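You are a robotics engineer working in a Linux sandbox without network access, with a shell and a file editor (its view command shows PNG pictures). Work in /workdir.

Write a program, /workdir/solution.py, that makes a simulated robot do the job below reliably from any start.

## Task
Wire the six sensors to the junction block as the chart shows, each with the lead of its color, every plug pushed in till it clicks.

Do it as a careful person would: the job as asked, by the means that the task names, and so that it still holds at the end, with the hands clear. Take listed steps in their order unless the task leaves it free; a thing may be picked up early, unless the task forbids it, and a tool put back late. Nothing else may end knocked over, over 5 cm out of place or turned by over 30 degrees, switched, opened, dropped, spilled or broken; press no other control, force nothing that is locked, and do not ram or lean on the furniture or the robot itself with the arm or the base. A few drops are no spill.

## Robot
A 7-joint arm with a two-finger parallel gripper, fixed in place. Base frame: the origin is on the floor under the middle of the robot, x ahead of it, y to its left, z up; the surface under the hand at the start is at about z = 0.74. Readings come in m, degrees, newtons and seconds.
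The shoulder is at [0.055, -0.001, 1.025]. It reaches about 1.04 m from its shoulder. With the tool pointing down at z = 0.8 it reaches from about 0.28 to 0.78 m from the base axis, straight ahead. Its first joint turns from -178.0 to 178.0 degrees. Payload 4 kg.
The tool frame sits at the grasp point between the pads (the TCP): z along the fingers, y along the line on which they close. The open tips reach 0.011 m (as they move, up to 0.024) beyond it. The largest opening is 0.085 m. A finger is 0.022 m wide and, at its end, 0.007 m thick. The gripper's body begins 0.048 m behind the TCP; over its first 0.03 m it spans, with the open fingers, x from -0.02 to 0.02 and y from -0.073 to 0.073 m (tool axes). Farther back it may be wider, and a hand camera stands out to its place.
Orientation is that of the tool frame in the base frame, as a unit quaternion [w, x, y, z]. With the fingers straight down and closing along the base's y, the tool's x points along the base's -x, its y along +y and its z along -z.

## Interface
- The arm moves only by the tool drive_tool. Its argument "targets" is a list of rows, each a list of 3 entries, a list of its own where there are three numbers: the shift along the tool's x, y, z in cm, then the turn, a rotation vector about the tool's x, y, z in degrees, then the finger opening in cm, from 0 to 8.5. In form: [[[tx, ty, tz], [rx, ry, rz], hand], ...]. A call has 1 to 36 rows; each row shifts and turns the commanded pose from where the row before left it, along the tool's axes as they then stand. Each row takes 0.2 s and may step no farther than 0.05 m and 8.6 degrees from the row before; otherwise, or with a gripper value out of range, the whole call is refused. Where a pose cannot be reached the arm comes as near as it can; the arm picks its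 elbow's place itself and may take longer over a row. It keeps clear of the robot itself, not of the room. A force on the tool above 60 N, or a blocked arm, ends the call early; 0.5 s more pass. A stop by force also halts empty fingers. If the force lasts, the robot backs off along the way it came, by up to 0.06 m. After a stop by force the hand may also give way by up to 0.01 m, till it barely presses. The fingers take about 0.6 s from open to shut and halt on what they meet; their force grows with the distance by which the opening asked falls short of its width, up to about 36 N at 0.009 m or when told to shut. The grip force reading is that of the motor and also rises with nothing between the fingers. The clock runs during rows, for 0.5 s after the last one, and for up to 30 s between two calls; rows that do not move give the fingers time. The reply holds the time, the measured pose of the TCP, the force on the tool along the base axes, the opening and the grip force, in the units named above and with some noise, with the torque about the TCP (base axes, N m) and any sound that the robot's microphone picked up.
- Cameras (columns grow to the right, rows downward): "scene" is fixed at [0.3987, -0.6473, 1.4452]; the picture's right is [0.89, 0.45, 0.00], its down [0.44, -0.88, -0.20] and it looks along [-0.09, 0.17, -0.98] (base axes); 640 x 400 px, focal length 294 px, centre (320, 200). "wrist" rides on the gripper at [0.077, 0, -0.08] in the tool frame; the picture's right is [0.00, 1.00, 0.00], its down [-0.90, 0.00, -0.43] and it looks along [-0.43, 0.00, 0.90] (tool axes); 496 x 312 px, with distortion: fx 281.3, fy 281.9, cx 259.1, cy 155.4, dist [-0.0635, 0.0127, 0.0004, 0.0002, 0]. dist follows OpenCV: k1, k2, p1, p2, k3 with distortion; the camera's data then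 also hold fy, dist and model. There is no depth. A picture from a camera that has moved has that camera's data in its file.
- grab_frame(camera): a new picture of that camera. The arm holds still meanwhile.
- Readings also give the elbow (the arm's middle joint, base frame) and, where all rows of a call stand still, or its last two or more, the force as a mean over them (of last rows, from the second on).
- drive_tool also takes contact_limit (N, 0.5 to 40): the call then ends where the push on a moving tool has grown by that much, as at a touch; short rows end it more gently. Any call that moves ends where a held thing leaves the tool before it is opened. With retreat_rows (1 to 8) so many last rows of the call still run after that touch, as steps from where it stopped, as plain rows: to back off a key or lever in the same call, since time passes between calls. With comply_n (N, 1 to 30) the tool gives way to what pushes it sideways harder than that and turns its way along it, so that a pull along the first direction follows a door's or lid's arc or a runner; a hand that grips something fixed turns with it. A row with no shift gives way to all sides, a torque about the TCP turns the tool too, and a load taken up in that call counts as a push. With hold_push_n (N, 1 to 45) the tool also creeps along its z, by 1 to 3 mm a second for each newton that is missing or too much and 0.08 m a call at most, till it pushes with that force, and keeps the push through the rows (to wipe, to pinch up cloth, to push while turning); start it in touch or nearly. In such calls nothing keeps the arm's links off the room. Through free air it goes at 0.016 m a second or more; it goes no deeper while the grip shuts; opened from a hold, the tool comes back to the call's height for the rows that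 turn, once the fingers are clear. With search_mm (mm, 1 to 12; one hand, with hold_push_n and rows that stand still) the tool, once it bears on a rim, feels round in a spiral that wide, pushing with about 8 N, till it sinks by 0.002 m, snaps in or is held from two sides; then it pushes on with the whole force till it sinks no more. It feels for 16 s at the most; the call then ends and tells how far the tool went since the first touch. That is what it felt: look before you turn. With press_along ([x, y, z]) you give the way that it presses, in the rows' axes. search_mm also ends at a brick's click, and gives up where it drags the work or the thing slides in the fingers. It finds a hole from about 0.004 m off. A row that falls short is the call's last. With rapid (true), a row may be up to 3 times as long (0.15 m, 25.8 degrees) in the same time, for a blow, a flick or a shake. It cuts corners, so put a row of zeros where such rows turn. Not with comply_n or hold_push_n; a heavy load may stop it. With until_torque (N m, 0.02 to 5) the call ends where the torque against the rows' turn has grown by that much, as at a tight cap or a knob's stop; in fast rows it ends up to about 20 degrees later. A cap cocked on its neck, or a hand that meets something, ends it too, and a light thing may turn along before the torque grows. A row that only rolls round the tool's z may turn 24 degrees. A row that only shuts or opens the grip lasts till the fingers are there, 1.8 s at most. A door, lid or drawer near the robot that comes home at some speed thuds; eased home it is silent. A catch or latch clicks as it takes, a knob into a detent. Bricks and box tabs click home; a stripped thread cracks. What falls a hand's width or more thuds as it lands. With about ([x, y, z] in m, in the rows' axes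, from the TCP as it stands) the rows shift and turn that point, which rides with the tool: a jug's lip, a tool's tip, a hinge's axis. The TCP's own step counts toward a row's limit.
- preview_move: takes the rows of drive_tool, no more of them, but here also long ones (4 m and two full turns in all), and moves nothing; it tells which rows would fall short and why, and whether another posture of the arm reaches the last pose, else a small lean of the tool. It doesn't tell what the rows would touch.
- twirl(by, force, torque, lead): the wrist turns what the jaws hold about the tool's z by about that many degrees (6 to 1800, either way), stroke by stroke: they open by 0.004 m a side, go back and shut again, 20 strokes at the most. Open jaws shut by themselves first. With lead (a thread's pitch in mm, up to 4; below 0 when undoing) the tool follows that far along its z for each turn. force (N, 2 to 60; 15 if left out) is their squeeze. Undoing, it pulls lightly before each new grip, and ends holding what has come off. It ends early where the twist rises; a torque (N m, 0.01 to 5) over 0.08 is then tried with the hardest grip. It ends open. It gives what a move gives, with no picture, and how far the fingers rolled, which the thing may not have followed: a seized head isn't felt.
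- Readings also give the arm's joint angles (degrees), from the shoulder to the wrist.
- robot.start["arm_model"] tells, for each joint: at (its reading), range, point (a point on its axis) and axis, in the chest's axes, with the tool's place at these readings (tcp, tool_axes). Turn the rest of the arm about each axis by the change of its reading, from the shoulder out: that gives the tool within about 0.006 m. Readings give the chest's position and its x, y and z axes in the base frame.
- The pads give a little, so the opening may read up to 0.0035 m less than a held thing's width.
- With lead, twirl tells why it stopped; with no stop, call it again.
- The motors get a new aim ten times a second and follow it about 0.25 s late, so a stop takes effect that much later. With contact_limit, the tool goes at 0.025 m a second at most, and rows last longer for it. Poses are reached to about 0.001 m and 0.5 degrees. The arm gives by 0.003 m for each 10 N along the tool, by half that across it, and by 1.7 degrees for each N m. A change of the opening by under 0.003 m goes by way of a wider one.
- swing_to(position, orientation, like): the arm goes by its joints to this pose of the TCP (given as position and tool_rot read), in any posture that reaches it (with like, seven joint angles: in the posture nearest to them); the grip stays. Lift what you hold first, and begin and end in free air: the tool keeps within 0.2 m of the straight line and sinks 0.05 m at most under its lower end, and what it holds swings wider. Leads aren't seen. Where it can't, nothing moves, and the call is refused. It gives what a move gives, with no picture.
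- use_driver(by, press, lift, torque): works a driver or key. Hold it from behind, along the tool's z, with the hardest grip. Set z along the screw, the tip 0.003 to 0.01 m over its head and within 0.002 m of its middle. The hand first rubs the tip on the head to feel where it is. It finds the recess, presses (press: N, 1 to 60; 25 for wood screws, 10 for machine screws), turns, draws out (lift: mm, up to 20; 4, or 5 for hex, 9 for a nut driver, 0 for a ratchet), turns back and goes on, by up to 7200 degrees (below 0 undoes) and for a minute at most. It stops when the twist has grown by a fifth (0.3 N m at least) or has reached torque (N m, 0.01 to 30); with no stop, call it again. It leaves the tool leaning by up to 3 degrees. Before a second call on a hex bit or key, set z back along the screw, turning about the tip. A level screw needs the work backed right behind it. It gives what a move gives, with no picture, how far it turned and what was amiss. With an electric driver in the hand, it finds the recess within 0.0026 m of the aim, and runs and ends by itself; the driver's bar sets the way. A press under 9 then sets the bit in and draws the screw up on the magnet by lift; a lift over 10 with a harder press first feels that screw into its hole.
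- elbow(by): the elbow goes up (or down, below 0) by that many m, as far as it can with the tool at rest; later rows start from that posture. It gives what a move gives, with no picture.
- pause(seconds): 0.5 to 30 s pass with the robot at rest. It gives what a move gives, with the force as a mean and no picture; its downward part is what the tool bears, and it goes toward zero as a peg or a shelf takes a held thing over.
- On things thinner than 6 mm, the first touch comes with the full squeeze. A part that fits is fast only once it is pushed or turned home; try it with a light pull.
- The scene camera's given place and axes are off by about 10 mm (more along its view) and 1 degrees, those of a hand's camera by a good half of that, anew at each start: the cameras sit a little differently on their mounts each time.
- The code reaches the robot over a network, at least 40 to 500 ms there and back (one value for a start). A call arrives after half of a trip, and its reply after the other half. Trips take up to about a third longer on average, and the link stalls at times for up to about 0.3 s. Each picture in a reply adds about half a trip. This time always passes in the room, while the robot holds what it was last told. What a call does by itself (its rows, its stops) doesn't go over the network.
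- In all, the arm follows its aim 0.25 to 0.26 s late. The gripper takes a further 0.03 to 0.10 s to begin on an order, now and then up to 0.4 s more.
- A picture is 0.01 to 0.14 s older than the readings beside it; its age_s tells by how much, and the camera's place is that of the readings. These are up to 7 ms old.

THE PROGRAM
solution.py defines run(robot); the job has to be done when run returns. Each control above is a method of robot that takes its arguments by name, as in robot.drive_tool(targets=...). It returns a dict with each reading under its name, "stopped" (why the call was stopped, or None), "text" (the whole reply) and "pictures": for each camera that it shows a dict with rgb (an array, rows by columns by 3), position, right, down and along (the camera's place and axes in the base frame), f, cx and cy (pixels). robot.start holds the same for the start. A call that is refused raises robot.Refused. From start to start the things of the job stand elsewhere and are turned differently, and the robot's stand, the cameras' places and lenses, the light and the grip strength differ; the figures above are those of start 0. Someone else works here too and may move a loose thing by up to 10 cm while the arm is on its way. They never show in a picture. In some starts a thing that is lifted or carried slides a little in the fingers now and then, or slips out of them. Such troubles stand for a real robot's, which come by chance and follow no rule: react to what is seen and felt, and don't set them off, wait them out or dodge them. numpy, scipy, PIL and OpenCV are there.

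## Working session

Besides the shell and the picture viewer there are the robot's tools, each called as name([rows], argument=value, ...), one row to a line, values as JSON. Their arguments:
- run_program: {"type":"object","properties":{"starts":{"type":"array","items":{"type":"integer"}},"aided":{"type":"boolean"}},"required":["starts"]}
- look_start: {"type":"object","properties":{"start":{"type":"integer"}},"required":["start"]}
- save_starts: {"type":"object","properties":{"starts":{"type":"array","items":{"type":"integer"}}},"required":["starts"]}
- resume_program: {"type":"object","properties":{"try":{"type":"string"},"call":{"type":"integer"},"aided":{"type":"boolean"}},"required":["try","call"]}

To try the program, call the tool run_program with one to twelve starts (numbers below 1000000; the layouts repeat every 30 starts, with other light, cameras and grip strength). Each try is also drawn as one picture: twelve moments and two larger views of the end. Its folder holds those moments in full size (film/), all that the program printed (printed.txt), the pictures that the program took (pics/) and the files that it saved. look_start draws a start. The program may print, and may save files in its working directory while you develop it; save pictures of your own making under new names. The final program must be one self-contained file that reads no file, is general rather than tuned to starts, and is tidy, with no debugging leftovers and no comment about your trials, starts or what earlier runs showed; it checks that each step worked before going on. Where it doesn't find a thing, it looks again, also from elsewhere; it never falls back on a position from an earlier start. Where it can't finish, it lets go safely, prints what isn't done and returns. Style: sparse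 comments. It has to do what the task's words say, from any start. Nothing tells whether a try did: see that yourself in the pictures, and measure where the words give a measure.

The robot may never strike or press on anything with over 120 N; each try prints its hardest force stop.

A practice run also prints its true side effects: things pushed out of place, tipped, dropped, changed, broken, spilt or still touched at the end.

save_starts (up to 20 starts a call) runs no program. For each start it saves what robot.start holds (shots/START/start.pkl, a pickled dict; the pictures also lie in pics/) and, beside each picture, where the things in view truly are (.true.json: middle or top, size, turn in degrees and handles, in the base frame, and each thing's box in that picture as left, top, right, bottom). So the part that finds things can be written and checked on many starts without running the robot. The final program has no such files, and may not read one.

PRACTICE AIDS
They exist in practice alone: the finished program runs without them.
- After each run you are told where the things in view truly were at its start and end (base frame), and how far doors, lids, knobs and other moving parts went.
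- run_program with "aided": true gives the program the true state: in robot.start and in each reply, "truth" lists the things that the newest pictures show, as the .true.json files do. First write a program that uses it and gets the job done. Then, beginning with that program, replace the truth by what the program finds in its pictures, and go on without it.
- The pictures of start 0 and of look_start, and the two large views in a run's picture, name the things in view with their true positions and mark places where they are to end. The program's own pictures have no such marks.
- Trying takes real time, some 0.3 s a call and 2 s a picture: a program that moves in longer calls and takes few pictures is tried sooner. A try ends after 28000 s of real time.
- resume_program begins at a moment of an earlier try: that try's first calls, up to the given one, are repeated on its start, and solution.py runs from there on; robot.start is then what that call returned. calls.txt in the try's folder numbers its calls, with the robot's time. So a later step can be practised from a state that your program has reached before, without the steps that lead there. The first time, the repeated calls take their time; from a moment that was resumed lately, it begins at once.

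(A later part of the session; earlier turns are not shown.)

```bash
cd /workdir/dev; cat p5_plug.py p6_bench.py
```

```text
# ------------------------------------------------------------------- plugs

PLUG_HALF = 0.0075     # half the side of its square body
PLUG_TIP = 0.035       # from the middle of the body
SEATED = 0.0244        # from the middle of the body to the socket's face
SIDE, TOP, SLEEVE, NOSE = 1, 2, 3, 4


class Plug:
    """centre is the middle of its body, axis points toward its tip."""

    def __init__(self, colour, centre, axis, above=UP):
        self.colour, self.centre, self.axis = colour, np.array(centre, float), unit(axis)
        self.aside = unit(np.cross(above, self.axis))
        self.above = np.cross(self.axis, self.aside)
        self.body = self.nose = self.fit = 0.0   # how plainly it was seen
        self.crowded = self.covered = False
        self.time = 0.0

    def plain(self):
        return self.body > 0.7 and self.nose > 0.45

    def at(self, points):
        return self.centre + np.asarray(points, float) @ np.array([self.axis, self.aside, self.above])

    def moved(self, along=0.0, aside=0.0, above=0.0, yaw=0.0, pitch=0.0):
        axis = self.axis + np.tan(yaw) * self.aside + np.tan(pitch) * self.above
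        return Plug(self.colour, self.at([along, aside, above]), axis, self.above)

    def carried(self, shift, R):
        return Plug(self.colour, shift + R @ self.centre, R @ self.axis, R @ self.above)

    def solid(self):
        corners = list(product((-0.028, SEATED), (-0.0085, 0.0085), (-0.0085, 0.0085)))
        return Solid(self.at(corners), (*COLOURS, "black"))

    def inspect(self, view):
        """Notes whether other things lie where the fingers go, or across its back."""
        rest = np.ones_like(view.clear["table"])
        view.blank(rest, self.at(list(product((-0.03, 0.036), (-0.009, 0.009), (-0.008, 0.009)))))
        foreign = sum(ramp(view.maps[name], 0.3, 0.7) for name in COLOURS if name != self.colour)
        beside = [(s, side * t, -0.003) for s in np.linspace(-0.013, 0.013, 14) for side in (-1, 1) for t in np.linspace(0.009, 0.021, 7)]
        back = [(s, t, PLUG_HALF) for s in np.linspace(-0.011, 0.011, 12) for t in (-0.004, 0, 0.004)]
        self.crowded = view.sample((foreign + ramp(view.maps[self.colour], 0.3, 0.7)) * rest, self.at([beside])).mean() > 0.025
        self.covered = view.sample(foreign, self.at([back])).mean() > 0.15
        self.time = view.time
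        return self


def plug_parts():
    """Convex parts of a plug, as (kind, corners)."""
    def tube(*rings):
        return np.array([(s, r * np.cos(a), r * np.sin(a)) for s, r in rings for a in np.arange(12) * np.pi / 6])

    edge = PLUG_HALF - 0.0015
    outline = [(y * a, z * b) for y, z in ((PLUG_HALF, edge), (edge, PLUG_HALF)) for a in (-1, 1) for b in (-1, 1)]
    return [(TOP, tube((-0.026, 0.0033), (-0.012, 0.005))),
            (SIDE, np.array([(s, y, z) for s in (-0.012, 0.0122) for y, z in outline])),
            (TOP, np.array(list(product((-0.012, 0.0122), (-0.007, 0.007), (PLUG_HALF,))))),
            (SLEEVE, tube((0.0122, 0.007), (0.025, 0.007))),
            (NOSE, tube((0.025, 0.00425), (PLUG_TIP, 0.00425)))]


PLUG_PARTS = plug_parts()


class Outline:
    """Compares a plug's outline with the piece of a picture around its expected place."""

    def __init__(self, view, plug, room=0.012):
        self.view = view
        corners = view.project(plug.at(list(product((-0.026 - room, PLUG_TIP + room), *[(-0.008 - room, 0.008 + room)] * 2))))
        pixel = np.linalg.norm(plug.centre - view.position) / view.focal[0]
        self.zoom, self.corner = pixel / 0.0004, corners.min(0)
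        size = np.clip((corners.max(0) - self.corner) * self.zoom, 8, 400).astype(int)
        shift = np.array([[1 / self.zoom, 0, self.corner[0]], [0, 1 / self.zoom, self.corner[1]]])

        def cut(image):
            return cv2.warpAffine(image, shift, tuple(size.tolist()), flags=cv2.INTER_LINEAR | cv2.WARP_INVERSE_MAP)

        self.clear, self.clear_black = cut(view.clear[plug.colour]), cut(view.clear["black"])
        self.colour, self.black = cut(view.maps[plug.colour]), cut(view.maps["black"])
        own, strict = self.colour - 0.5 * self.clear, plug.colour != "white"
        self.worth = np.stack([0 * own, own if strict else 0.3 * (own + 0.3 * self.clear), own,
                               0.5 * strict * (0.3 * self.clear - self.colour),
                               1.5 * (self.black - 0.5 * self.clear_black)]).reshape(5, -1)
        self.index = np.arange(self.worth.shape[1])

    def draw(self, plug):
        labels = np.zeros(self.colour.shape, np.uint8)
        level = (self.view.position - plug.centre) @ plug.axis
        for kind, corners in sorted(PLUG_PARTS, key=lambda part: -abs(np.clip(level, *part[1][[0, -1], 0]) - level)):
            uv = (self.view.project(plug.at(corners)) - self.corner) * self.zoom
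            cv2.fillConvexPoly(labels, cv2.convexHull(np.round(16 * uv).astype(np.int32)), kind, shift=4)
        return labels

    def score(self, plug):
        return self.worth[self.draw(plug).ravel(), self.index].sum() / 1500

    def rate(self, plug):
        labels = self.draw(plug)
        plug.body, sleeve, plug.nose = (float(image[labels == kind].sum() / max((labels == kind).sum(), 1)) for image, kind
                                        in ((self.colour, TOP), (self.colour, SLEEVE), (self.black, NOSE)))
        if plug.colour != "white":
            plug.body -= max(0.0, 1.5 * sleeve - 0.3)
        return plug


def fit_plug(plug, views, steps, leeway=None):
    """The plug moved, in the ways that steps names, to where the views show it."""
    outlines = [Outline(view, plug) for view in views]

    def score(x):
        by = dict(zip(steps, x))
        moved = plug.moved(**by)
        return sum(o.score(moved) for o in outlines) - sum(0.01 * (by[k] / size) ** 2 for k, size in (leeway or {}).items())

    x, value = climb(score, list(steps.values()))
    fitted = outlines[-1].rate(plug.moved(**dict(zip(steps, x))))
    fitted.fit = value
    return fitted


FLAT = dict(along=0.002, aside=0.002, yaw=0.1)


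def plugs_in(view, colour, near, size, z=TABLE_Z + PLUG_HALF):
    """The plugs of a colour within a square, taken to lie level at height z; the plainest first."""
    points = grid(np.array([*near[:2], z]), np.eye(3)[0], np.eye(3)[1], (size, size), 0.0015)
    mass = cv2.GaussianBlur(view.sample(view.maps[colour], points + PLUG_HALF * UP), (0, 0), 2.7)
    tops = np.argwhere((mass > 0.58) & (mass == ndimage.maximum_filter(mass, 9)))
    coloured = [(list(product((-9, -3, 3, 9), (-4.5, 0, 4.5), (7.5,))), 1.0), (list(product((-8, 0, 8), (-14, 14), (0,))), -0.5),
                ([(-18, 0, 4)], 0.3), ([(18, -3, 6), (18, 3, 6)], -0.3 * (colour != "white"))]
    black = [(list(product((27, 30), (-1.5, 1.5), (3,))), 0.8), ([(41, 0, 0), (30, -10, 0), (30, 10, 0)], -0.4)]
    guesses = [Plug(colour, along * heading(yaw), heading(yaw))
               for yaw in rad(np.arange(0, 360, 8)) for along in (-0.008, -0.004, 0, 0.004, 0.008)]
    probes = [(view.maps[name], np.array([guess.at(0.001 * np.array(spots)) for guess in guesses]), weight)
              for name, groups in ((colour, coloured), ("black", black)) for spots, weight in groups]
    rough = []
    for place in points[tuple(tops.T)]:
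        scores = sum(weight * view.sample(image, spots + place).mean(1) for image, spots, weight in probes)
        best = guesses[scores.argmax()]
        rough.append((scores.max(), Plug(colour, best.centre + place, best.axis)))
    found = []
    for score, plug in sorted(rough, key=lambda item: -item[0])[:20]:
        ring = plug.at([[(s, t, 0) for s in np.linspace(-0.02, 0.045, 12) for t in (-0.022, -0.015, 0.015, 0.022)]])
        on_table = view.sample(view.maps["table"], ring).sum() > 0.3 * view.sample(view.clear["table"], ring).sum()
        whole = view.frames(plug.at([(-PLUG_TIP, 0, 0), (0.03, 0, 0)]))
        if score > 1.05 and on_table and whole and all(np.linalg.norm(plug.centre - other.centre) > 0.013 for other in found):
            plug = fit_plug(plug, [view], FLAT)
            if plug.body > 0.55 and plug.nose > 0.3 and all(np.linalg.norm(plug.centre - other.centre) > 0.012 for other in found):
                found.append(plug)
    return found


def locate(first, second, views):
    """The plug that two views show at these places, or None if they can't be the same one."""
    rays = [unit(plug.centre - view.position) for plug, view in zip((first, second), views)]
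    heights = TABLE_Z + PLUG_HALF + np.arange(0, 0.09, 0.001)
    a, b = (view.position + np.outer((heights - view.position[2]) / ray[2], ray) for view, ray in zip(views, rays))
    gaps = np.linalg.norm(a - b, axis=1)
    k = np.argmin(gaps + 0.05 * (heights - heights[0]))
    if gaps[k] > 0.005 or first.axis @ second.axis < 0.9:
        return None
    flat = fit_plug(Plug(second.colour, b[0], second.axis * [1, 1, 0]), views, FLAT)
    free = fit_plug(Plug(second.colour, b[k], second.axis), views, dict(FLAT, above=0.002, pitch=0.1),
                    dict(above=0.01, pitch=0.15))
    raised = free.centre[2] - heights[0] > 0.0015 + 0.012 * abs(free.axis[2])
    return free if raised and free.fit > flat.fit + 0.04 else flat


# ------------------------------------------------------------------- bench

class Bench:
    """What is known of the workplace; u goes along the rail to the right, v inward from the sockets."""

    CELL, SIZE = 0.00125, (1.6, 1.0)
    SIDE, FRONT = 0.6, -0.19   # the table's edges; colours beyond them are floor markings

    def __init__(self, rows, chart):
        self.rows, self.chart = {row.kind: row for row in rows}, chart
        self.origin = np.array([*np.mean([row.sockets for row in rows], (0, 1))[:2], TABLE_Z])
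        self.along = unit((rows[1].centre - rows[0].centre) * [1, 1, 0])
        self.inward = np.cross(UP, self.along)
        self.yaw = bearing(self.inward)
        self.seated = {}   # (colour, row's kind): plug
        self.loose = []
        self.cells = grid(self.place(0, 0.1, 0.004), self.along, self.inward, self.SIZE, self.CELL)
        self.layers = {name: np.zeros(self.cells.shape[:2], np.float32) for name in (*COLOURS, "table")}
        self.trust = np.zeros(self.cells.shape[:2], np.float32)

    def place(self, u, v, height=0.0):
        return self.origin + u * self.along + v * self.inward + height * UP

    def local(self, points):
        return (points - self.origin) @ np.array([self.along, self.inward, UP]).T

    def fixtures(self):
        return [solid for row in self.rows.values() for solid in row.solids()] + ([self.chart.solid()] if self.chart else [])

    def solids(self):
        return self.fixtures() + [plug.solid() for plug in self.seated.values()]

    def ends_done(self, colour):
        return [kind for kind in self.rows if (colour, kind) in self.seated]

    def record(self, views, colours):
        """Enters views from above in the map and in the list of loose plugs."""
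        self.trust -= 1
        found = []
        for view in views:
            rays = self.cells - view.position
            trust = 1 - 0.9 * rays[..., 2] / np.linalg.norm(rays, axis=2)
            better = (trust > self.trust) & (view.sample(view.clear["table"], self.cells) > 0.99)
            self.trust[better] = trust[better]
            for name, layer in self.layers.items():
                layer[better] = view.sample(view.maps[name], self.cells)[better]
            below, size = view.on_level(view.centre, TABLE_Z), 2.2 * (view.position[2] - TABLE_Z)
            for plug in (plug for colour in colours for plug in plugs_in(view, colour, below, size)):
                u, v, _ = self.local(plug.centre)
                if abs(u) < self.SIDE + 0.1 * plug.plain() and self.FRONT < v < 0.55:
                    found.append((np.linalg.norm(plug.centre - view.position), plug.inspect(view)))
        for colour in COLOURS:
            self.layers[colour][:round((self.FRONT - 0.1 + self.SIZE[1] / 2) / self.CELL)] = 0
        self.loose = [plug for plug in self.loose if plug.colour in colours
                      and not any(view.shows(plug.at([(-0.025, 0, 0), (0.04, 0, 0)])) for view in views)]
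        self.note([plug for _, plug in sorted(found, key=lambda item: item[0])])

    def note(self, plugs):
        """Adds loose plugs; of those in one place, the first counts."""
        known, self.loose = self.loose, []
        for plug in plugs + known:
            if all(np.linalg.norm(plug.centre - other.centre) > 0.012 for other in self.loose):
                self.loose.append(plug)

    def read(self, image, points):
        cells = (self.local(points)[..., :2] - [0, 0.1] + np.array(self.SIZE) / 2) / self.CELL
        return ndimage.map_coordinates(image, [cells[..., 1], cells[..., 0]], order=1)

    def pieces(self, colour):
        """The cells of each stretch of a lead that shows on the table."""
        labels, count = ndimage.label(self.layers[colour] > 0.25, np.ones((3, 3)))
        pieces = []
        for k, window in enumerate(ndimage.find_objects(labels), 1):
            cells = np.argwhere(labels[window] == k) + [window[0].start, window[1].start]
            if 30 < len(cells) < 5000 and self.layers[colour][tuple(cells.T)].max() > 0.75:
                ring = np.clip(cells[::4, None] + [(-8, 0), (8, 0), (0, -8), (0, 8)], 0, np.array(labels.shape) - 1)
                if self.layers["table"][ring[..., 0], ring[..., 1]].mean() > 0.2:
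                    pieces.append(cells)
        return pieces

    def covered_by(self, colour, others):
        """How often other leads cross over this one."""
        above = ndimage.maximum_filter(sum((self.layers[other] for other in others), 0 * self.trust), 3)
        count = 0
        for a, b in combinations(self.pieces(colour), 2):
            gaps, nearest = cKDTree(a).query(b)
            line = np.linspace(a[nearest[gaps.argmin()]], b[gaps.argmin()], 9)[2:-2]
            count += gaps.min() * self.CELL < 0.035 and ndimage.map_coordinates(above, line.T, order=1).mean() > 0.3
        return count

    def extent(self, colour):
        """u and v of what shows of a lead."""
        return self.local(self.cells[tuple(np.vstack(self.pieces(colour) + [np.zeros((0, 2), int)]).T)])[:, :2]

    def plugs(self, colour):
        """The loose plugs of a colour that were seen plainly."""
        return [plug for plug in self.loose if plug.colour == colour and plug.plain()]

    def heads(self, colour):
        """Where a loose lead's plugs are, also those that lie too close together to be told apart."""
        thick = ndimage.uniform_filter(self.layers[colour], 13) > 0.93
        lumps = [self.cells[tuple(cells[thick[tuple(cells.T)]].T)] for cells in self.pieces(colour)]
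        return [plug.centre for plug in self.plugs(colour)] + [lump.mean(0) for lump in lumps if len(lump)]

    def peril(self, colour):
        """From 0 to 1, how near a lead lies or points to a side of the table; once touched, it tends to slide plugs first."""
        ends = [self.local(plug.at([s, 0, 0]))[0] for plug in self.plugs(colour) for s in (0.15, -0.22)]
        return ramp(np.abs(ends).max(initial=0), self.SIDE - 0.17, self.SIDE)

    def clutter(self, colour):
        """A map of how near other leads and the table's edges are once this lead is lifted."""
        own = ndimage.maximum_filter(self.layers[colour], 7)
        others = [other for other in COLOURS if other != colour]
        bare = np.clip(self.layers["table"] + own + sum(self.layers[other] for other in others), 0, 1)
        leads = sum(ramp(self.layers[other], 0.3, 0.7) * float(1 + 2.5 * self.peril(other)) for other in others)
        return cv2.GaussianBlur(leads, (0, 0), 23) + 3 * cv2.GaussianBlur(ndimage.minimum_filter(1 - bare, 13), (0, 0), 28)

    def open_ahead(self, point, yaw):
        """Whether a plug there could slide on for a while without falling or getting under something."""
        ahead = point + 0.02 * UP + np.outer((0.06, 0.12, 0.18), heading(yaw))
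        u, v, _ = self.local(ahead).T
        return abs(u).max() < self.SIDE - 0.08 and v.min() > -0.1 and min(solid.distance(ahead).min() for solid in self.solids()) > 0.025

    def spots(self, colour):
        """Places on the table, and how little room each offers."""
        points = grid(self.place(0, 0), self.along, self.inward, (1.08, 0.4), 0.02).reshape(-1, 3)
        room = np.min([solid.distance(points + 0.03 * UP) for solid in self.solids()], 0)
        forward = np.maximum(-0.06 - self.local(points)[:, 1], 0)
        return points, self.read(self.clutter(colour), points) + 4 * np.maximum(0.09 - room, 0) + 2 * forward
```

```bash
cd /workdir/dev; cat p2_view.py; cat t16.py; cat show.sh; cat tops.py; cat wrap.py
```

```text
# ------------------------------------------------------------------ camera

CAMERA_IN_TOOL = np.array([0.077, 0.0, -0.08])
CAMERA_LEAN = rad(25.45)
CAMERA_AXES = turn([0, -CAMERA_LEAN, 0]) @ turn([0, 0, np.pi / 2])


class View:
    """A picture of the hand camera with its pose, set right by the mount's error."""

    def __init__(self, picture, arm, mount):
        self.rgb = np.asarray(picture["rgb"])
        self.opening, self.time = arm.width, arm.time
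        u, _, vt = np.linalg.svd(np.column_stack([picture["right"], picture["down"], picture["along"]]))
        self.given_axes = u @ vt
        self.tcp, self.tool = arm.position, self.given_axes @ CAMERA_AXES.T
        self.focal = np.array([picture["f"], picture.get("fy", picture["f"])])
        self.centre = np.array([picture["cx"], picture["cy"]])
        self.dist = np.array(picture.get("dist", np.zeros(5)), float)
        self.correct(mount)

    def correct(self, mount):
        self.position = self.tcp + self.tool @ (CAMERA_IN_TOOL + mount[:3])
        self.axes = self.given_axes @ turn(mount[3:6])

    def project(self, points):
        q = (np.asarray(points) - self.position) @ self.axes
        depth = np.maximum(q[..., 2], 1e-3)
        x, y = np.clip(q[..., 0] / depth, -1.6, 1.6), np.clip(q[..., 1] / depth, -1.6, 1.6)
        k1, k2, p1, p2, k3 = self.dist
        r2 = x * x + y * y
        gain = 1 + r2 * (k1 + r2 * (k2 + r2 * k3))
        u = x * gain + 2 * p1 * x * y + p2 * (r2 + 2 * x * x)
        v = y * gain + p1 * (r2 + 2 * y * y) + 2 * p2 * x * y
        return np.stack([u, v], -1) * self.focal + self.centre

    def rays(self, pixels):
        K = np.array([[self.focal[0], 0, self.centre[0]], [0, self.focal[1], self.centre[1]], [0, 0, 1]])
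        pixels = np.asarray(pixels, float)
        xy = cv2.undistortPoints(pixels.reshape(-1, 1, 2), K, self.dist).reshape(pixels.shape)
        return np.concatenate([xy, np.ones(xy.shape[:-1] + (1,))], -1) @ self.axes.T

    def on_level(self, pixels, z):
        rays = self.rays(pixels)
        return self.position + rays * (z - self.position[2]) / rays[..., 2:]

    def sample(self, image, points, border=0):
        uv = self.project(points).astype(np.float32)
        return cv2.remap(image, uv[..., 0], uv[..., 1], cv2.INTER_LINEAR, borderValue=(border,) * 3)

    def unhidden(self):
        """1 where the picture shows the room and not the fingers."""
        mask = np.ones(self.rgb.shape[:2], np.float32)
        for side, sections in product((-1, 1), (slice(0, 3), slice(2, 5))):
            self.blank(mask, self.tcp + finger(self.opening, side)[sections].reshape(-1, 3) @ self.tool.T)
        return cv2.erode(mask, np.ones((7, 7)))

    def sort_colours(self, solids=()):
        """Maps each tint, leaving out the fingers and the known things that look like it."""
        unhidden = self.unhidden()
        self.clear = {name: unhidden.copy() for name in (*COLOURS, "black", "table")}
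        for solid in solids:
            mask = np.ones_like(unhidden)
            self.blank(mask, solid.corners)
            for name in (*solid.looks, "table"):
                self.clear[name] *= cv2.erode(mask, np.ones((3, 3)))
        maps = tints(self.rgb, table_colour(self.rgb[self.clear["table"] > 0] if self.clear["table"].any() else self.rgb[0]))
        self.maps = {name: image * self.clear[name] for name, image in maps.items()}

    def frames(self, points):
        uv = self.project(points)
        return bool(np.all((uv > 0) & (uv < self.rgb.shape[1::-1])))

    def shows(self, points):
        return self.sample(self.clear["table"], np.reshape(points, (1, -1, 3))).min() > 0.99

    def blank(self, mask, corners):
        """Clears a convex thing's outline in the mask."""
        steps = np.linspace(0, 1, 7)[:, None, None, None]
        points = (corners[:, None] * steps + corners[None] * (1 - steps)).reshape(-1, 3)
        points = points[(points - self.position) @ self.axes[:, 2] > 0.01]
        if len(points) > 2:
            cv2.fillConvexPoly(mask, cv2.convexHull(np.round(self.project(points)).astype(np.int32)), 0)


def grid(centre, across, along, size, step):
    """Points of a plane: columns go along `across`, rows along `along`."""
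    a, b = ((np.arange(2 * n + 1) - n) * step for n in np.round(np.array(size) / step / 2).astype(int))
    return centre + a[None, :, None] * across + b[:, None, None] * along


def pose_to_see(point, yaw, tilt, distance, above=rad(8)):
    """The tool pose that has the point a little above the middle of the picture."""
    R = tool_axes(yaw, tilt)
    lean = CAMERA_LEAN - above
    return point - R @ (CAMERA_IN_TOOL + distance * np.array([-np.sin(lean), 0, np.cos(lean)])), R


def peak(score):
    """Column, row (to a fraction, from the middle) and height of the highest point."""
    i, j = np.unravel_index(np.argmax(score), score.shape)
    place = []
    for line, k in ((score[i], j), (score[:, j], i)):
        shift = 0.0
        if 0 < k < len(line) - 1:
            shift = 0.5 * (line[k + 1] - line[k - 1]) / max(2 * line[k] - line[k - 1] - line[k + 1], 1e-9)
        place.append(k + shift - (len(line) - 1) / 2)
    return place[0], place[1], float(score[i, j])


def correlate(channels, seen, patterns, mask, least=0.6):
    """Normalised correlation of a pattern with the seen part of a picture, at every place."""
    def total(image, kernel):
        return cv2.filter2D(image.astype(np.float32), -1, kernel.astype(np.float32), borderType=cv2.BORDER_CONSTANT)

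    count = np.maximum(total(seen, mask), 1.0)
    both = spread = contrast = 0
    for image, pattern in zip(channels, patterns):
        a, b = total(image * seen, mask), total(seen, pattern * mask)
        both = both + total(image * seen, pattern * mask) - a * b / count
        spread = spread + total(image * image * seen, mask) - a * a / count
        contrast = contrast + total(seen, pattern * pattern * mask) - b * b / count
    score = both / np.sqrt((np.maximum(spread, 0) + 1e-3 * count) * np.maximum(contrast, 1e-3))
    share = count / mask.sum()
    return np.where(share > least, score * share ** 0.25, -1.0)


# ----------------------------------------------------------------- colours

HUES = {"red": (-25, 11, 0.77), "orange": (11, 36, 1.1), "yellow": (36, 75, 1.0),
        "green": (100, 175, 0.58), "blue": (195, 255, 0.84)}   # from, to (degrees), usual chroma
COLOURS = (*HUES, "white")


def ramp(x, low, high):
    return np.clip((x - low) / (high - low), 0, 1)


def tints(rgb, grey):
    """For each colour, black and bare table, how much each pixel looks like it beside the given grey."""
    image = rgb.astype(np.float32) / grey.astype(np.float32)
    top, bottom = image.max(2), image.min(2)
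    hue = (cv2.cvtColor(image / 8, cv2.COLOR_RGB2HSV)[..., 0] + 60) % 360 - 60
    saturation = (top - bottom) / np.maximum(top, 0.5)
    vivid = ramp(saturation, 0.15, 0.4)
    maps = {name: vivid * ramp(top - bottom, 0.15 * chroma, 0.7 * chroma) * ramp(hue, low - 3, low + 3) * ramp(hue, high + 3, high - 3)
            for name, (low, high, chroma) in HUES.items()}
    plain = np.where((vivid > 0.3) | (top < 0.6), 1.0, bottom)
    around = cv2.medianBlur(np.clip(100 * plain, 80, 255).astype(np.uint8), 61) / np.float32(100)
    maps["white"] = ramp(bottom / around, 1.05, 1.35) * (1 - vivid)
    maps["black"] = ramp(top / np.minimum(around, 1), 0.75, 0.25)
    maps["table"] = ramp(saturation, 0.2, 0.1) * ramp(top, 0.4, 0.55) * (1 - maps["white"])
    return maps


def table_colour(pixels):
    """The usual shade among the light and weakly coloured pixels."""
    pixels = pixels.astype(np.float32)
    top, bottom = pixels.max(1), pixels.min(1)
    plain = pixels[(bottom > 0.62 * top) & (top > 0.5 * np.percentile(top, 75))]
    return np.maximum(np.median(plain if len(plain) else pixels, 0), 1)
from lg import *
def job(run):
    G=loadlog(run)
    class FR: start=pickle.load(open(f'shots/{int(run.split("start")[1])%30}/start.pkl','rb'))
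    J=Job(FR); J.bench=G['bench']; J.wiring=G['wiring']; J.mount=G['mount']; return G,J
def P(B,p): return '%s y%d b%.2f n%.2f'%(B.local(p.centre).round(3)[:2],np.degrees(wrap(bearing(p.axis)-B.yaw)),p.body,p.nose)
def Gs(g): return g and 'flip%d tilt%d roll%d op%.3f cost%.1f %s'%(g.style[1],round(np.degrees(g.style[2])),round(np.degrees(g.style[3])),g.opening,g.cost,g.direct)
if __name__=='__main__':
    G,J=job(sys.argv[1]); B=J.bench; col=sys.argv[2]
    for i in map(int,sys.argv[3:]):
        v,_=getview(G,i); ps=plugs_in(v,col,v.on_level(v.centre,TABLE_Z),2.2*(v.position[2]-TABLE_Z)); B.loose=[p.inspect(v) for p in ps]
        print(i,G['views'][i][0],[(P(B,p),Gs(J.plan(p))) for p in ps])
#!/bin/sh
# run from to
grep -v -e '   view' -e ' scan ' -e 'drive {.contact_limit.: [4-9]}' -e 'hold_push' runs/$1/log.txt | awk -v a=$2 -v b=$3 '$1>=a && $1<=b' | cut -c1-${4:-135}
# run,u,v,size,t : the last view at or before t
from top import *
ims=[];L={}
for spec in sys.argv[1:]:
    run,u0,v0,size,t=spec.split(','); G=L.setdefault(run,None) or loadlog(run); L[run]=G; u0,v0,size,t=map(float,(u0,v0,size,t)); P=G['bench'].place(u0,v0); best=None
    for i,x in enumerate(G['views']):
        v=View.__new__(View); v.__dict__.update(x[2]); uv=v.project(P)
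        if x[1]<=t+0.1 and 20<uv[0]<476 and 0<uv[1]<290 and (P-v.position)@v.axes[:,2]>0.05 and 'chart' not in x[0]: best=i
    ims.append(top(G,best,u0,v0,size))
montage(ims,5)


# ======== development logging
import pickle, time, functools, traceback
LOG = dict(views=[], lines=[], maps=[])
def _say(job, *a):
    line = '%6.1f ' % job.arm.reply.get('time_s', 0) + ' '.join(str(x) for x in a)
    LOG['lines'].append(line)
def _L(job, p): return job.bench.local(np.asarray(p)).round(3).tolist()
def _P(job, p): return '%s%s y%d p%d b%.2f n%.2f%s%s' % (p.colour, _L(job, p.centre), np.degrees(wrap(bearing(p.axis) - job.bench.yaw)), np.degrees(np.arcsin(p.axis[2])), p.body, p.nose, ' crowded' * bool(p.crowded), ' covered' * bool(p.covered))
def _H(h): return 'c%s pitch%.1f yaw%.1f' % ((h.centre * 1000).round(1).tolist(), np.degrees(np.arcsin(h.axis[2])), np.degrees(np.arcsin(h.axis[1])))
def _G(job, g): return '%s flip%d tilt%d roll%d op%.3f cost%.1f %s' % (_P(job, g.plug), g.style[1], round(np.degrees(g.style[2])), round(np.degrees(g.style[3])), g.opening, g.cost, 'direct' if g.direct else 'INDIRECT')
EVENTS = []
def _hook(cls, name, before=None, after=None):
    f = getattr(cls, name)
    @functools.wraps(f)
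    def g(self, *a, **k):
        if before: before(self, *a, **k)
        try:
            r = f(self, *a, **k)
        except Trouble as t:
            if not hasattr(t, 'said'):
                t.said = 1
                _say(self, '!! TROUBLE in', name, t, '|', self.arm.reply.get('stopped'), '| w', self.arm.width, _L(self, self.arm.position) if self.bench else '', self.arm.reply['text'][-150:] if 'reach' in self.arm.reply['text'] else '')
                EVENTS.append('%d:%s:%s' % (self.arm.reply.get('time_s', 0), name, t))
            raise
        if after: after(self, r, *a, **k)
        return r
    setattr(cls, name, g)
_grab = Hand.look
def _look(self, solids=None):
    import inspect
    v = _grab(self, solids)
    tag = '/'.join(f.function for f in inspect.stack()[1:5] if f.function not in ('g', '<listcomp>', 'look_at'))
    LOG['views'].append((tag, self.arm.reply['time_s'], dict(rgb=cv2.imencode('.jpg', v.rgb, [1, 97, cv2.IMWRITE_JPEG_SAMPLING_FACTOR, cv2.IMWRITE_JPEG_SAMPLING_FACTOR_444])[1], **{k: x for k, x in v.__dict__.items() if k not in ('maps', 'clear', 'rgb')}),
                         self.held and self.held.__dict__, list(self.bench.seated) if self.bench else []))
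    _say(self, '   view', len(LOG['views']) - 1, tag, np.degrees(self.arm.joints).round().astype(int).tolist())
    return v
Hand.look = _look
_hook(Job, 'prepare', after=lambda s, r: (_say(s, 'prepared', s.wiring, s.mount.round(4)), LOG.update(mount=s.mount, rows=[r.values for r in s.bench.rows.values()], chart=(s.bench.chart.foot, s.bench.chart.yaw), wiring=s.wiring)))
_hook(Job, 'measure_rows', after=lambda s, r, a: r or EVENTS.append('survey failed'))
_hook(Job, 'scan', after=lambda s, r, *a: _say(s, 'scan', '; '.join(_P(s, p) for p in s.bench.loose)))
_hook(Job, 'wire', before=lambda s, g, **k: _say(s, 'WIRE', _G(s, g), s.bench.ends_done(g.plug.colour)))
_hook(Job, 'sight', after=lambda s, r, g, *a: _say(s, ' sight', _P(s, r)))
_hook(Job, 'take', before=lambda s, g, d=0: _say(s, ' take', _G(s, g), 'DRIFT %s' % (1000 * d).round(1) if np.any(d) else ''), after=lambda s, r, g, d=0: _say(s, ' took', s.arm.width, _H(s.held), 'off', ((s.arm.position - g.p) * 1000).round(1)))
_hook(Job, 'lay', after=lambda s, r, *a: _say(s, ' laid', _L(s, r)))
_hook(Job, 'start_over', before=lambda s, c: (_say(s, 'START OVER', c), EVENTS.append('%d:over %s' % (s.arm.reply['time_s'], c))))
_hook(Job, 'refit_held', after=lambda s, r: _say(s, ' refit', _H(s.held), s.arm.width))
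def _pushed(s, r, kind):
    r = s.arm.clicked()
    _say(s, ' pushed', r, s.arm.sounds, 'off', (1000 * (s.bench.local(s.arm.position) - s.bench.local(s.before(s.held, kind, SEATED - PLUG_TIP)[0]))).round(1))
    if not r or not s.arm.sounds: EVENTS.append('%d:push %s %s' % (s.arm.reply['time_s'], r, s.arm.sounds))
_hook(Job, 'push_home', after=_pushed)
_hook(Job, 'stays', after=lambda s, r, k: r or _say(s, ' did not stay'))
_hook(Job, 'reseat', before=lambda s, *a: (_say(s, 'RESEAT', a), EVENTS.append('%d:reseat' % s.arm.reply['time_s'])))
_hook(Job, 'set_down', after=lambda s, r, *a: (_say(s, ' set down', _L(s, r)), EVENTS.append('%d:setdown' % s.arm.reply['time_s'])))
_hook(Job, 'search', before=lambda s, c: (_say(s, 'SEARCH', c), EVENTS.append('%d:search %s' % (s.arm.reply['time_s'], c))))
_hook(Job, 'lay_out', before=lambda s, c: (_say(s, 'DRAG', c), EVENTS.append('%d:drag %s' % (s.arm.reply['time_s'], c))))
_hook(Job, 'hold_for', after=lambda s, r, c: _say(s, ' hold', _L(s, r[0]), r[2]))
_hook(Job, 'draw_near', before=lambda s, c: (_say(s, ' draw near'), EVENTS.append('near')))
_hook(Job, 'doubtful', after=lambda s, r: (_say(s, 'doubtful', r), r and EVENTS.append('doubt %s' % r)))
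for _n in ('travel', 'carry', 'plug_in', 'close_on', 'way_to', 'hold_for', 'line_up', 'pick_up'): _hook(Job, _n)
class Abort(Exception): pass
LIMITS = [2600, 10]
_drive = Arm.drive
def _drv(self, rows, rest=0, **o):
    if self.reply.get('time_s', 0) > LIMITS[0] or sum(e.count(':') > 1 for e in EVENTS) > LIMITS[1]: raise Abort()
    r = _drive(self, rows, rest, **o)
    if not r or 'hold_push_n' in o or self.reply.get('heard'):
        LOG['lines'].append('%6.1f      drive %s stop=%s heard=%s F=%s w=%s j=%s %s' % (self.reply['time_s'], {k: round(float(v)) for k, v in o.items() if k != 'press_along'}, str(self.reply['stopped'])[11:45], self.reply.get('heard'), self.force.tolist(), self.width, self.reply['joint angles'] if not r and not o else '', self.reply.get('the tool went since the first touch', '')))
    return r
Arm.drive = _drv
_run = run
def run(robot):
    t0 = time.process_time()
    try:
        _run(robot)
    except Abort:
        print('ABORTED')
    except Exception:
        print(traceback.format_exc()[-900:])
    print('cpu %.0f views %d' % (time.process_time() - t0, len(LOG['views'])), LOG['lines'][-1][:7], EVENTS)
    open('log.txt', 'w').write('\n'.join(LOG['lines']))
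    pickle.dump(LOG, open('log.pkl', 'wb'))
```

```bash
cd /workdir/dev; cat p1_base.py
```

```text
"""Wires six sensors to a junction block as the chart behind them shows."""
from contextlib import suppress
from itertools import chain, combinations, permutations, product

import cv2
import numpy as np
from scipy import ndimage
from scipy.optimize import least_squares, linear_sum_assignment, minimize
from scipy.spatial import ConvexHull, cKDTree
from scipy.spatial.transform import Rotation, Slerp

UP = np.array([0.0, 0.0, 1.0])
rad = np.radians


class Trouble(Exception):
    """A step that did not work."""


class Empty(Trouble):
    """The fingers closed on nothing."""


# ---------------------------------------------------------------- geometry

def unit(v):
    v = np.asarray(v, float)
    return v / np.linalg.norm(v)


def heading(yaw):
    return np.array([np.cos(yaw), np.sin(yaw), 0.0])


def bearing(v):
    return float(np.arctan2(v[1], v[0]))


def wrap(angle):
    return (angle + np.pi) % (2 * np.pi) - np.pi


def turn(rotvec):
    return cv2.Rodrigues(np.asarray(rotvec, float))[0]


def rotvec(matrix):
    return Rotation.from_matrix(matrix).as_rotvec()


def tool_axes(yaw, tilt=0.0):
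    """Fingers down and leaning by tilt toward yaw, the camera on that side."""
    z = np.sin(tilt) * heading(yaw) - np.cos(tilt) * UP
    x = np.cos(tilt) * heading(yaw) + np.sin(tilt) * UP
    return np.column_stack([x, np.cross(z, x), z])


def box(origin, across, along, xs, ys, zs):
    return np.array([origin + x * across + y * along + z * UP for x, y, z in product(xs, ys, zs)])


class Solid:
    """A convex thing to keep clear of; `looks` names the tints it may be mistaken for."""

    def __init__(self, corners, looks=()):
        self.corners, self.looks = corners, looks
        self.planes = ConvexHull(corners).equations

    def distance(self, points):
        return (points @ self.planes[:, :3].T + self.planes[:, 3]).max(-1)


def climb(score, steps):
    """The offsets from zero at which score is highest, and its value there."""
    steps = np.array(steps, float)
    x = np.zeros(len(steps))
    for size in (1.0, 0.4):
        simplex = x + size * np.vstack([np.zeros(len(x)), np.eye(len(x))])
        result = minimize(lambda y: -score(y * steps), x, method="Nelder-Mead",
                          options=dict(initial_simplex=simplex, xatol=0.04, fatol=np.inf, maxfev=60 * len(x)))
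        x = result.x
    return x * steps, -result.fun


# --------------------------------------------------------------------- arm

FINGER_TIP = 0.0243   # beyond the TCP, when nearly shut
TABLE_Z = 0.74


def finger(opening, side):
    """Four corners at each of five cross-sections of a finger, from its tip back, in tool axes."""
    gap, back = opening / 2, 0.0133 * (opening / 0.085) ** 3
    sections = [(0.011, gap, gap + 0.0075, FINGER_TIP - back), (0.012, gap, gap + 0.013, 0.013 - back),
                (0.014, gap, gap + 0.016, -0.005 - back), (0.02, gap - 0.005, gap + 0.033, -0.027 - back),
                (0.02, 0.0, 0.066 + 0.15 * gap, -0.068 - back)]
    return np.array([[(a * x, side * y, z) for a in (-1, 1) for y in (inner, outer)] for x, inner, outer, z in sections])


def hand_balls(opening):
    """Middles (tool axes) and radii of balls that cover the fingers, the cameras and the wrist."""
    ends = np.array([finger(opening, side) for side in (-1, 1)])
    cuts = np.concatenate([ends[:, :-1] * s + ends[:, 1:] * (1 - s) for s in np.linspace(0, 1, 5)])
    rim = [np.outer((a, 1 - a), (b, 1 - b)).ravel() for a, b in product(np.linspace(0, 1, 5), (0, 0.5, 1)) if a % 1 * (b % 1) == 0]
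    fingers = (np.array(rim) @ cuts).reshape(-1, 3)
    rest = np.array([(0, 0, -z, 0.043) for z in np.arange(0.1, 0.32, 0.035)]
                    + [(0.05, 0, -0.1, 0.022), (0.085, 0, -0.093, 0.026), (-0.055, 0, -0.13, 0.025),
                       (0.06, -0.03, -0.18, 0.028), (0.06, 0.03, -0.18, 0.028)])
    return np.vstack([fingers, rest[:, :3]]), np.concatenate([np.zeros(len(fingers)), rest[:, 3]])


def cylindrical(p, R):
    """A pose as bearing, radius, height, yaw against the bearing, and lean."""
    side = bearing(p)
    R = turn(-side * UP) @ R
    hinge = np.cross(-UP, R[:, 2])
    lean = hinge * np.arccos(np.clip(-R[2, 2], -1, 1)) / max(np.linalg.norm(hinge), 1e-9)
    return np.array([side, np.hypot(p[0], p[1]), p[2], bearing(turn(-lean) @ R[:, 0]), lean[0], lean[1]])


def route(stops):
    """Poses from stop to stop that go round the robot and keep the last joint off its limit."""
    poses = []
    for start, goal in zip(stops, stops[1:]):
        a, b = cylindrical(*start), cylindrical(*goal)
        n = int(max(np.linalg.norm(goal[0] - start[0]) / 0.035, np.abs(b - a)[3:].max() / 0.11)) + 1
        for side, r, z, yaw, *lean in np.linspace(a, b, n + 1)[1:]:
            poses.append((r * heading(side) + z * UP, turn(side * UP) @ turn([*lean, 0]) @ tool_axes(yaw)))
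    return poses


class Kinematics:
    def __init__(self, start):
        model = start["arm_model"]
        chest = np.array(start["chest position"])
        frame = np.array(start["chest axes"]).T
        self.at = rad(model["at"])
        self.low, self.high = rad(model["range"]).T
        self.points = np.array(model["point"]) @ frame.T + chest
        self.axes = np.array([unit(frame @ a) for a in model["axis"]])
        self.tcp = frame @ model["tcp"] + chest
        self.tool = Rotation.from_matrix(frame @ np.array(model["tool_axes"]).T).as_matrix()

    def forward(self, q):
        R, t = np.eye(3), np.zeros(3)
        points, axes = [], []
        for point, axis, angle in zip(self.points, self.axes, q - self.at):
            points.append(R @ point + t)
            axes.append(R @ axis)
            R = R @ turn(axis * angle)
            t = points[-1] - R @ point
        p = R @ self.tcp + t
        axes = np.array(axes)
        return p, R @ self.tool, np.hstack([np.cross(axes, p - np.array(points)), axes]).T, points

    def solve(self, p, R, margin=rad(4)):
        """Joint angles with the elbow up that reach the pose, or None."""
        side = bearing(p - 0.3 * R[:, 2])
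        q = np.array([side, 0.7, 0.0, 1.5, 0.0, 0.6, wrap(bearing(R[:, 1]) + np.pi / 2 - side)])
        low, high = self.low + margin, self.high - margin
        low[3] = max(low[3], rad(18))
        weights = np.array([1.0, 1.0, 0.3, 1.0, 0.5, 1.0, 1.0])
        for _ in range(60):
            at, axes, J, _ = self.forward(q)
            error = np.concatenate([p - at, 0.3 * rotvec(R @ axes.T)])
            if np.linalg.norm(error) < 5e-4:
                return q
            J[3:] *= 0.3
            free = weights.copy()
            for _ in range(2):
                step = free * (J.T @ np.linalg.solve((J * free) @ J.T + 1e-4 * np.eye(6), error))
                free[((q <= low) & (step < 0)) | ((q >= high) & (step > 0))] = 0
            q = np.clip(q + step * min(1.0, 0.4 / max(np.abs(step).max(), 1e-9)), low, high)
        return None

    def forearm(self, q):
        points = self.forward(q)[3]
        return np.linspace(points[3], points[5], 8)

    @staticmethod
    def stable(q):
        """Whether the elbow is up and ahead of the shoulder; rows keep such a posture."""
        return q is not None and q[1] > rad(7) and abs(q[2]) < rad(75)

    def near(self, p, R):
        """The pose itself or else one close to it that a stable posture reaches."""
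        outward = heading(bearing(p))
        shifts = (0, -0.05, -0.1, -0.15) + (0.05, 0.1) * bool(p[2] > TABLE_Z + 0.3)
        for lean, shift in sorted(product(range(-60, 61, 10), shifts), key=lambda x: abs(x[0]) + 500 * abs(x[1])):
            pose = p + shift * outward, turn(rad(lean) * np.cross(outward, UP)) @ R
            if self.stable(self.solve(*pose)):
                return pose
        return p, R


class Arm:
    """Drives the tool to poses in the base frame."""

    def __init__(self, robot):
        self.robot = robot
        self.kinematics = Kinematics(robot.start)
        self.sounds = []
        self.read(robot.start)
        self.opening = min(0.085, self.width)

    def read(self, reply):
        self.reply, self.time = reply, reply["time_s"]
        self.position = np.array(reply["position"], float)
        w, x, y, z = reply["tool_rot"]
        self.axes = Rotation.from_quat([x, y, z, w]).as_matrix()
        self.force = np.array(reply.get("mean force", reply["contact_force"]), float)
        self.width, self.joints = reply["width"], rad(reply["joint angles"])
        if reply.get("heard"):
            self.sounds.append(str(reply["heard"]))
        return reply

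    def clicked(self):
        return any("snap" in sound or "click" in sound for sound in self.sounds)

    def drive(self, rows, rest=0, **options):
        """Runs rows of (shift, turn); tells whether all of them ran."""
        rows = [[(100 * np.asarray(shift)).tolist(), np.degrees(spin).tolist(), 100 * self.opening]
                for shift, spin in list(rows) + [(np.zeros(3), np.zeros(3))] * rest]
        for i in range(0, len(rows), 36):
            reply = self.read(self.robot.drive_tool(targets=rows[i:i + 36], **options))
            if reply["stopped"] or "out of reach" in reply["text"]:
                return False
        return True

    def follow(self, poses, step=0.04, swivel=8.0, **options):
        rows, p0, R0 = [], self.position, self.axes
        for p, R in poses:
            spin = rotvec(R0.T @ R)
            n = int(max(np.linalg.norm(p - p0) / step, np.degrees(np.linalg.norm(spin)) / swivel)) + 1
            rows += [((R0 @ turn(spin * i / n)).T @ (p - p0) / n, spin / n) for i in range(n)]
            p0, R0 = p, R
        return self.drive(rows, **options)

    def glide(self, poses, step):
        """Follows the poses with soft starts and stops, so that what hangs from the hand doesn't swing."""
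        places, axes = zip((self.position, self.axes), *poses)
        turns = Rotation.from_matrix(np.array(axes))
        rows = np.maximum(np.linalg.norm(np.diff(places, axis=0), axis=1) / step, (turns[:-1].inv() * turns[1:]).magnitude() / rad(5))
        marks = np.cumsum([0, *(rows + 1e-6)])
        calls = int(marks[-1] / 29) + 1
        progress = np.cumsum(np.tile(np.convolve(np.ones(int(marks[-1] / calls) + 1), np.ones(6)), calls))
        for times in np.split(progress / progress[-1] * marks[-1], calls):
            between = np.column_stack([np.interp(times, marks, x) for x in np.transpose(places)])
            if not self.follow(zip(between, Slerp(marks, turns)(times).as_matrix())):
                return False
        return True

    def move(self, p, R=None, **options):
        return self.follow([(p, self.axes if R is None else R)], **options)

    def shift(self, by, step=0.04, **options):
        n = int(np.linalg.norm(by) / step) + 1
        return self.drive([(self.axes.T @ by / n, np.zeros(3))] * n, **options)

    def miss(self, p, R):
        return np.linalg.norm(p - self.position), np.degrees(np.linalg.norm(rotvec(R @ self.axes.T)))

    def settle(self, p, R, within=0.0005, tries=4):
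        """Corrects the pose till the readings agree with it."""
        for _ in range(tries):
            off, askew = self.miss(p, R)
            if off < within and askew < 0.5:
                break
            self.move(p, R if askew > 0.4 else self.axes, step=0.02, rest=1)
        off, askew = self.miss(p, R)
        return off < 0.003 and askew < 2

    def grip(self, opening):
        self.opening = opening
        self.drive([], rest=2)

    def swing(self, p, R):
        q = self.kinematics.solve(p, R)
        if q is None:
            return False
        x, y, z, w = Rotation.from_matrix(R).as_quat().tolist()
        try:
            self.read(self.robot.swing_to(position=p.tolist(), orientation=[w, x, y, z], like=np.degrees(q).tolist()))
        except self.robot.Refused:
            return False
        return self.miss(p, R)[0] < 0.01
```

```bash
cd /workdir; dev/show.sh 036_start163 0 900 150 | head -120; cat dev/lg.py; cat dev/top.py
```

```text
  89.2 prepared {'yellow': (0, 1), 'green': (1, 2), 'orange': (2, 0), 'blue': (3, 4), 'red': (4, 5), 'white': (5, 3)} [-0.0011  0.0011  0.0014  0.    
 107.9 WIRE orange[0.461, 0.22, 0.007] y-36 p0 b0.95 n0.76 flip1 tilt20 roll0 op0.026 cost0.7 direct []
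 120.7  sight orange[0.461, 0.221, 0.007] y-37 p0 b0.96 n0.87
 120.7  take orange[0.461, 0.221, 0.007] y-37 p0 b0.96 n0.87 flip1 tilt20 roll0 op0.026 cost0.7 direct 
 129.7  took 0.0151 c[-0.6, 0.0, 21.3] pitch19.9 yaw-0.0 off [ 0.4  0.4 -0. ]
 184.3  laid [-0.45, -0.05, 0.0]
 191.9  refit c[-0.1, -0.2, 21.1] pitch20.9 yaw-0.2 0.0146
 203.8  pushed True ['snap'] off [-0.1  7.6 -0.4]
 222.9 SEARCH orange
 235.5 START OVER orange
 235.5  take orange[-0.17, -0.025, 0.04] y0 p0 b0.00 n0.00 flip1 tilt0 roll0 op0.026 cost0.0 INDIRECT 
 247.0  took 0.0151 c[-0.7, 0.0, 19.3] pitch0.1 yaw-0.0 off [ 0.1 -0.2  0.6]
 250.8      drive {'contact_limit': 20} stop= heard=pop F=[-0.1, -0.4, -0.8] w=0.0151 j= 
 292.0  laid [-0.45, -0.04, 0.0]
 299.8  refit c[0.2, -0.2, 19.5] pitch0.7 yaw0.1 0.0152
 312.0  pushed True ['snap'] off [-0.2  7.6 -0.4]
 321.0 SEARCH orange
 331.8 START OVER orange
 331.8  take orange[-0.17, -0.025, 0.04] y0 p0 b0.00 n0.00 flip1 tilt0 roll0 op0.026 cost0.0 INDIRECT 
 344.2  took 0.0154 c[0.2, 0.0, 18.7] pitch0.2 yaw-0.0 off [-0.   0.3  0.3]
 347.9      drive {'contact_limit': 20} stop= heard=pop F=[0.0, -0.8, 0.4] w=0.0147 j= 
 389.6  laid [-0.45, -0.04, 0.0]
 397.4  refit c[0.9, -0.1, 18.7] pitch1.3 yaw-0.1 0.0151
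 409.3  pushed True ['snap'] off [-0.1  7.7 -0.3]
 418.3 SEARCH orange
 429.5 START OVER orange
 429.5  take orange[-0.17, -0.025, 0.04] y0 p0 b0.00 n0.00 flip1 tilt0 roll0 op0.026 cost0.0 INDIRECT 
 443.0  took 0.0146 c[-0.0, 0.0, 19.0] pitch-0.0 yaw-0.0 off [ 0.4 -0.5  0.8]
 446.8      drive {'contact_limit': 20} stop= heard=pop F=[-0.3, 0.0, -0.2] w=0.0146 j= 
 488.4  laid [-0.45, -0.05, 0.0]
 496.1  refit c[1.1, -0.1, 19.0] pitch0.1 yaw-0.2 0.0147
 514.7  pushed True ['snap'] off [-1.3  9.  -0.4]
 523.6 SEARCH orange
 534.6 START OVER orange
 534.6  take orange[-0.17, -0.025, 0.04] y0 p0 b0.00 n0.00 flip1 tilt0 roll0 op0.026 cost0.0 INDIRECT 
 549.5  took 0.0149 c[-0.6, -0.0, 19.1] pitch-0.1 yaw-0.0 off [ 0.3 -0.3  0.6]
 553.3      drive {'contact_limit': 20} stop= heard=pop F=[0.5, -0.6, 0.0] w=0.0149 j= 
 595.0  laid [-0.45, -0.04, 0.0]
 602.7  refit c[0.6, -0.0, 18.9] pitch0.6 yaw-0.2 0.0147
 612.9  pushed True ['snap'] off [ 0.   8.2 -0.3]
 622.1 SEARCH orange
 632.7 START OVER orange
 632.7  take orange[-0.17, -0.025, 0.04] y0 p0 b0.00 n0.00 flip1 tilt0 roll0 op0.026 cost0.0 INDIRECT 
 644.9  took 0.0151 c[-0.5, -0.0, 19.0] pitch0.0 yaw0.0 off [ 0.1 -0.4  0.4]
 648.6      drive {'contact_limit': 20} stop= heard=pop F=[-1.1, -0.6, 0.1] w=0.015 j= 
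 690.3  laid [-0.45, -0.04, 0.0]
 698.0  refit c[0.7, -0.3, 18.9] pitch0.6 yaw-0.3 0.0149
 709.9  pushed True ['snap'] off [-0.3  8.4 -0.6]
 719.2 SEARCH orange
 730.4 START OVER orange
 730.4  take orange[-0.17, -0.025, 0.04] y0 p0 b0.00 n0.00 flip1 tilt0 roll0 op0.026 cost0.0 INDIRECT 
 743.0  took 0.0152 c[0.7, 0.0, 18.7] pitch0.1 yaw-0.0 off [-0.   0.1  0.4]
 746.8      drive {'contact_limit': 20} stop= heard=pop F=[0.0, 0.2, -0.1] w=0.0152 j= 
 788.4  laid [-0.45, -0.05, 0.0]
 796.2  refit c[1.1, -0.3, 18.4] pitch1.2 yaw-0.5 0.0148
 808.5  pushed True ['snap'] off [-0.   7.6  0. ]
 817.7 SEARCH orange
 830.0 START OVER orange
 830.0  take orange[-0.17, -0.025, 0.04] y0 p0 b0.00 n0.00 flip1 tilt0 roll0 op0.026 cost0.0 INDIRECT 
 842.5  took 0.0153 c[-0.5, 0.0, 18.6] pitch0.1 yaw-0.0 off [ 0.3 -0.1  0.9]
 846.3      drive {'contact_limit': 20} stop= heard=pop F=[-0.7, 0.7, -0.2] w=0.0153 j= 
 888.0  laid [-0.45, -0.04, 0.0]
 895.6  refit c[0.6, -0.1, 18.6] pitch0.9 yaw-0.2 0.0148
from env import *
def loadlog(run):
    G=pickle.load(open(f'runs/{run}/log.pkl','rb'))
    rows=[Row('S',[0,0,0],0),Row('X',[0,0,0],0)]; [r.set(v) for r,v in zip(rows,G['rows'])]
    G['bench']=Bench(rows,Chart(*G['chart'])); return G
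def getview(G,i,solids=None):
    tag,t,d,held,seated=G['views'][i][:5]; v=View.__new__(View); v.time=t; v.__dict__.update(d); v.rgb=cv2.imdecode(d['rgb'],1)
    B=G['bench']; B.seated={}
    for c,k in seated:
        row=B.rows[k]; B.seated[c,k]=Plug(c,row.sockets[G['wiring'][c][k=='X']]-SEATED*row.inward,row.inward)
    v.sort_colours(B.solids() if solids is None else solids)
    h=None
    if held: h=Plug.__new__(Plug); h.__dict__.update(held)
    return v,h
if __name__=='__main__':
    G=pickle.load(open(f'runs/{sys.argv[1]}/log.pkl','rb')); ims=[]
    idx=[i for i,x in enumerate(G['views']) if sys.argv[2] in x[0]][:12] if not sys.argv[2].isdigit() else map(int,sys.argv[2:])
    for i in idx:
        im=cv2.imdecode(G['views'][i][2]['rgb'],1); cv2.putText(im,'%d %s'%(i,G['views'][i][0][:14]),(5,16),0,0.5,(255,0,255),2); ims.append(im)
    montage(ims,min(3,len(ims)))
# top-down rectified views: run u0 v0 size idx...
from lg import *
def top(G,i,u0,v0,size,px=300):
    B=G['bench']; v=View.__new__(View); d=G['views'][i][2]; v.__dict__.update(d); v.rgb=cv2.imdecode(d['rgb'],1)
    pts=grid(B.place(u0,v0,0.005),B.along,-B.inward,(size,size),size/px); im=v.sample(v.rgb,pts)
    for u in np.arange(-0.7,0.71,0.1):
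        for w in np.arange(-0.3,0.51,0.1): cv2.circle(im,(int(px/2+(u-u0)*px/size),int(px/2-(w-v0)*px/size)),1 if abs(w)>0.01 else 2,(255,0,255),-1)
    cv2.putText(im,'%d %ds %s'%(i,G['views'][i][1],G['views'][i][0][:6]),(5,16),0,0.5,(255,255,0),1); return im
if __name__=='__main__':
    ims=[]
    for spec in sys.argv[1:]:
        run,u0,v0,size,t0,t1=spec.split(','); G=loadlog(run); u0,v0,size,t0,t1=map(float,(u0,v0,size,t0,t1)); P=G['bench'].place(u0,v0); last=-99
        for i,x in enumerate(G['views']):
            v=View.__new__(View); v.__dict__.update(x[2]); uv=v.project(P)
            if t0<=x[1]<=t1 and 20<uv[0]<476 and 0<uv[1]<290 and (P-v.position)@v.axes[:,2]>0.05 and 'chart' not in x[0] and x[1]-last>float(__import__('os').environ.get('GAP',0)): ims.append(top(G,i,u0,v0,size)); last=x[1]
    montage(ims[:15],5)
```

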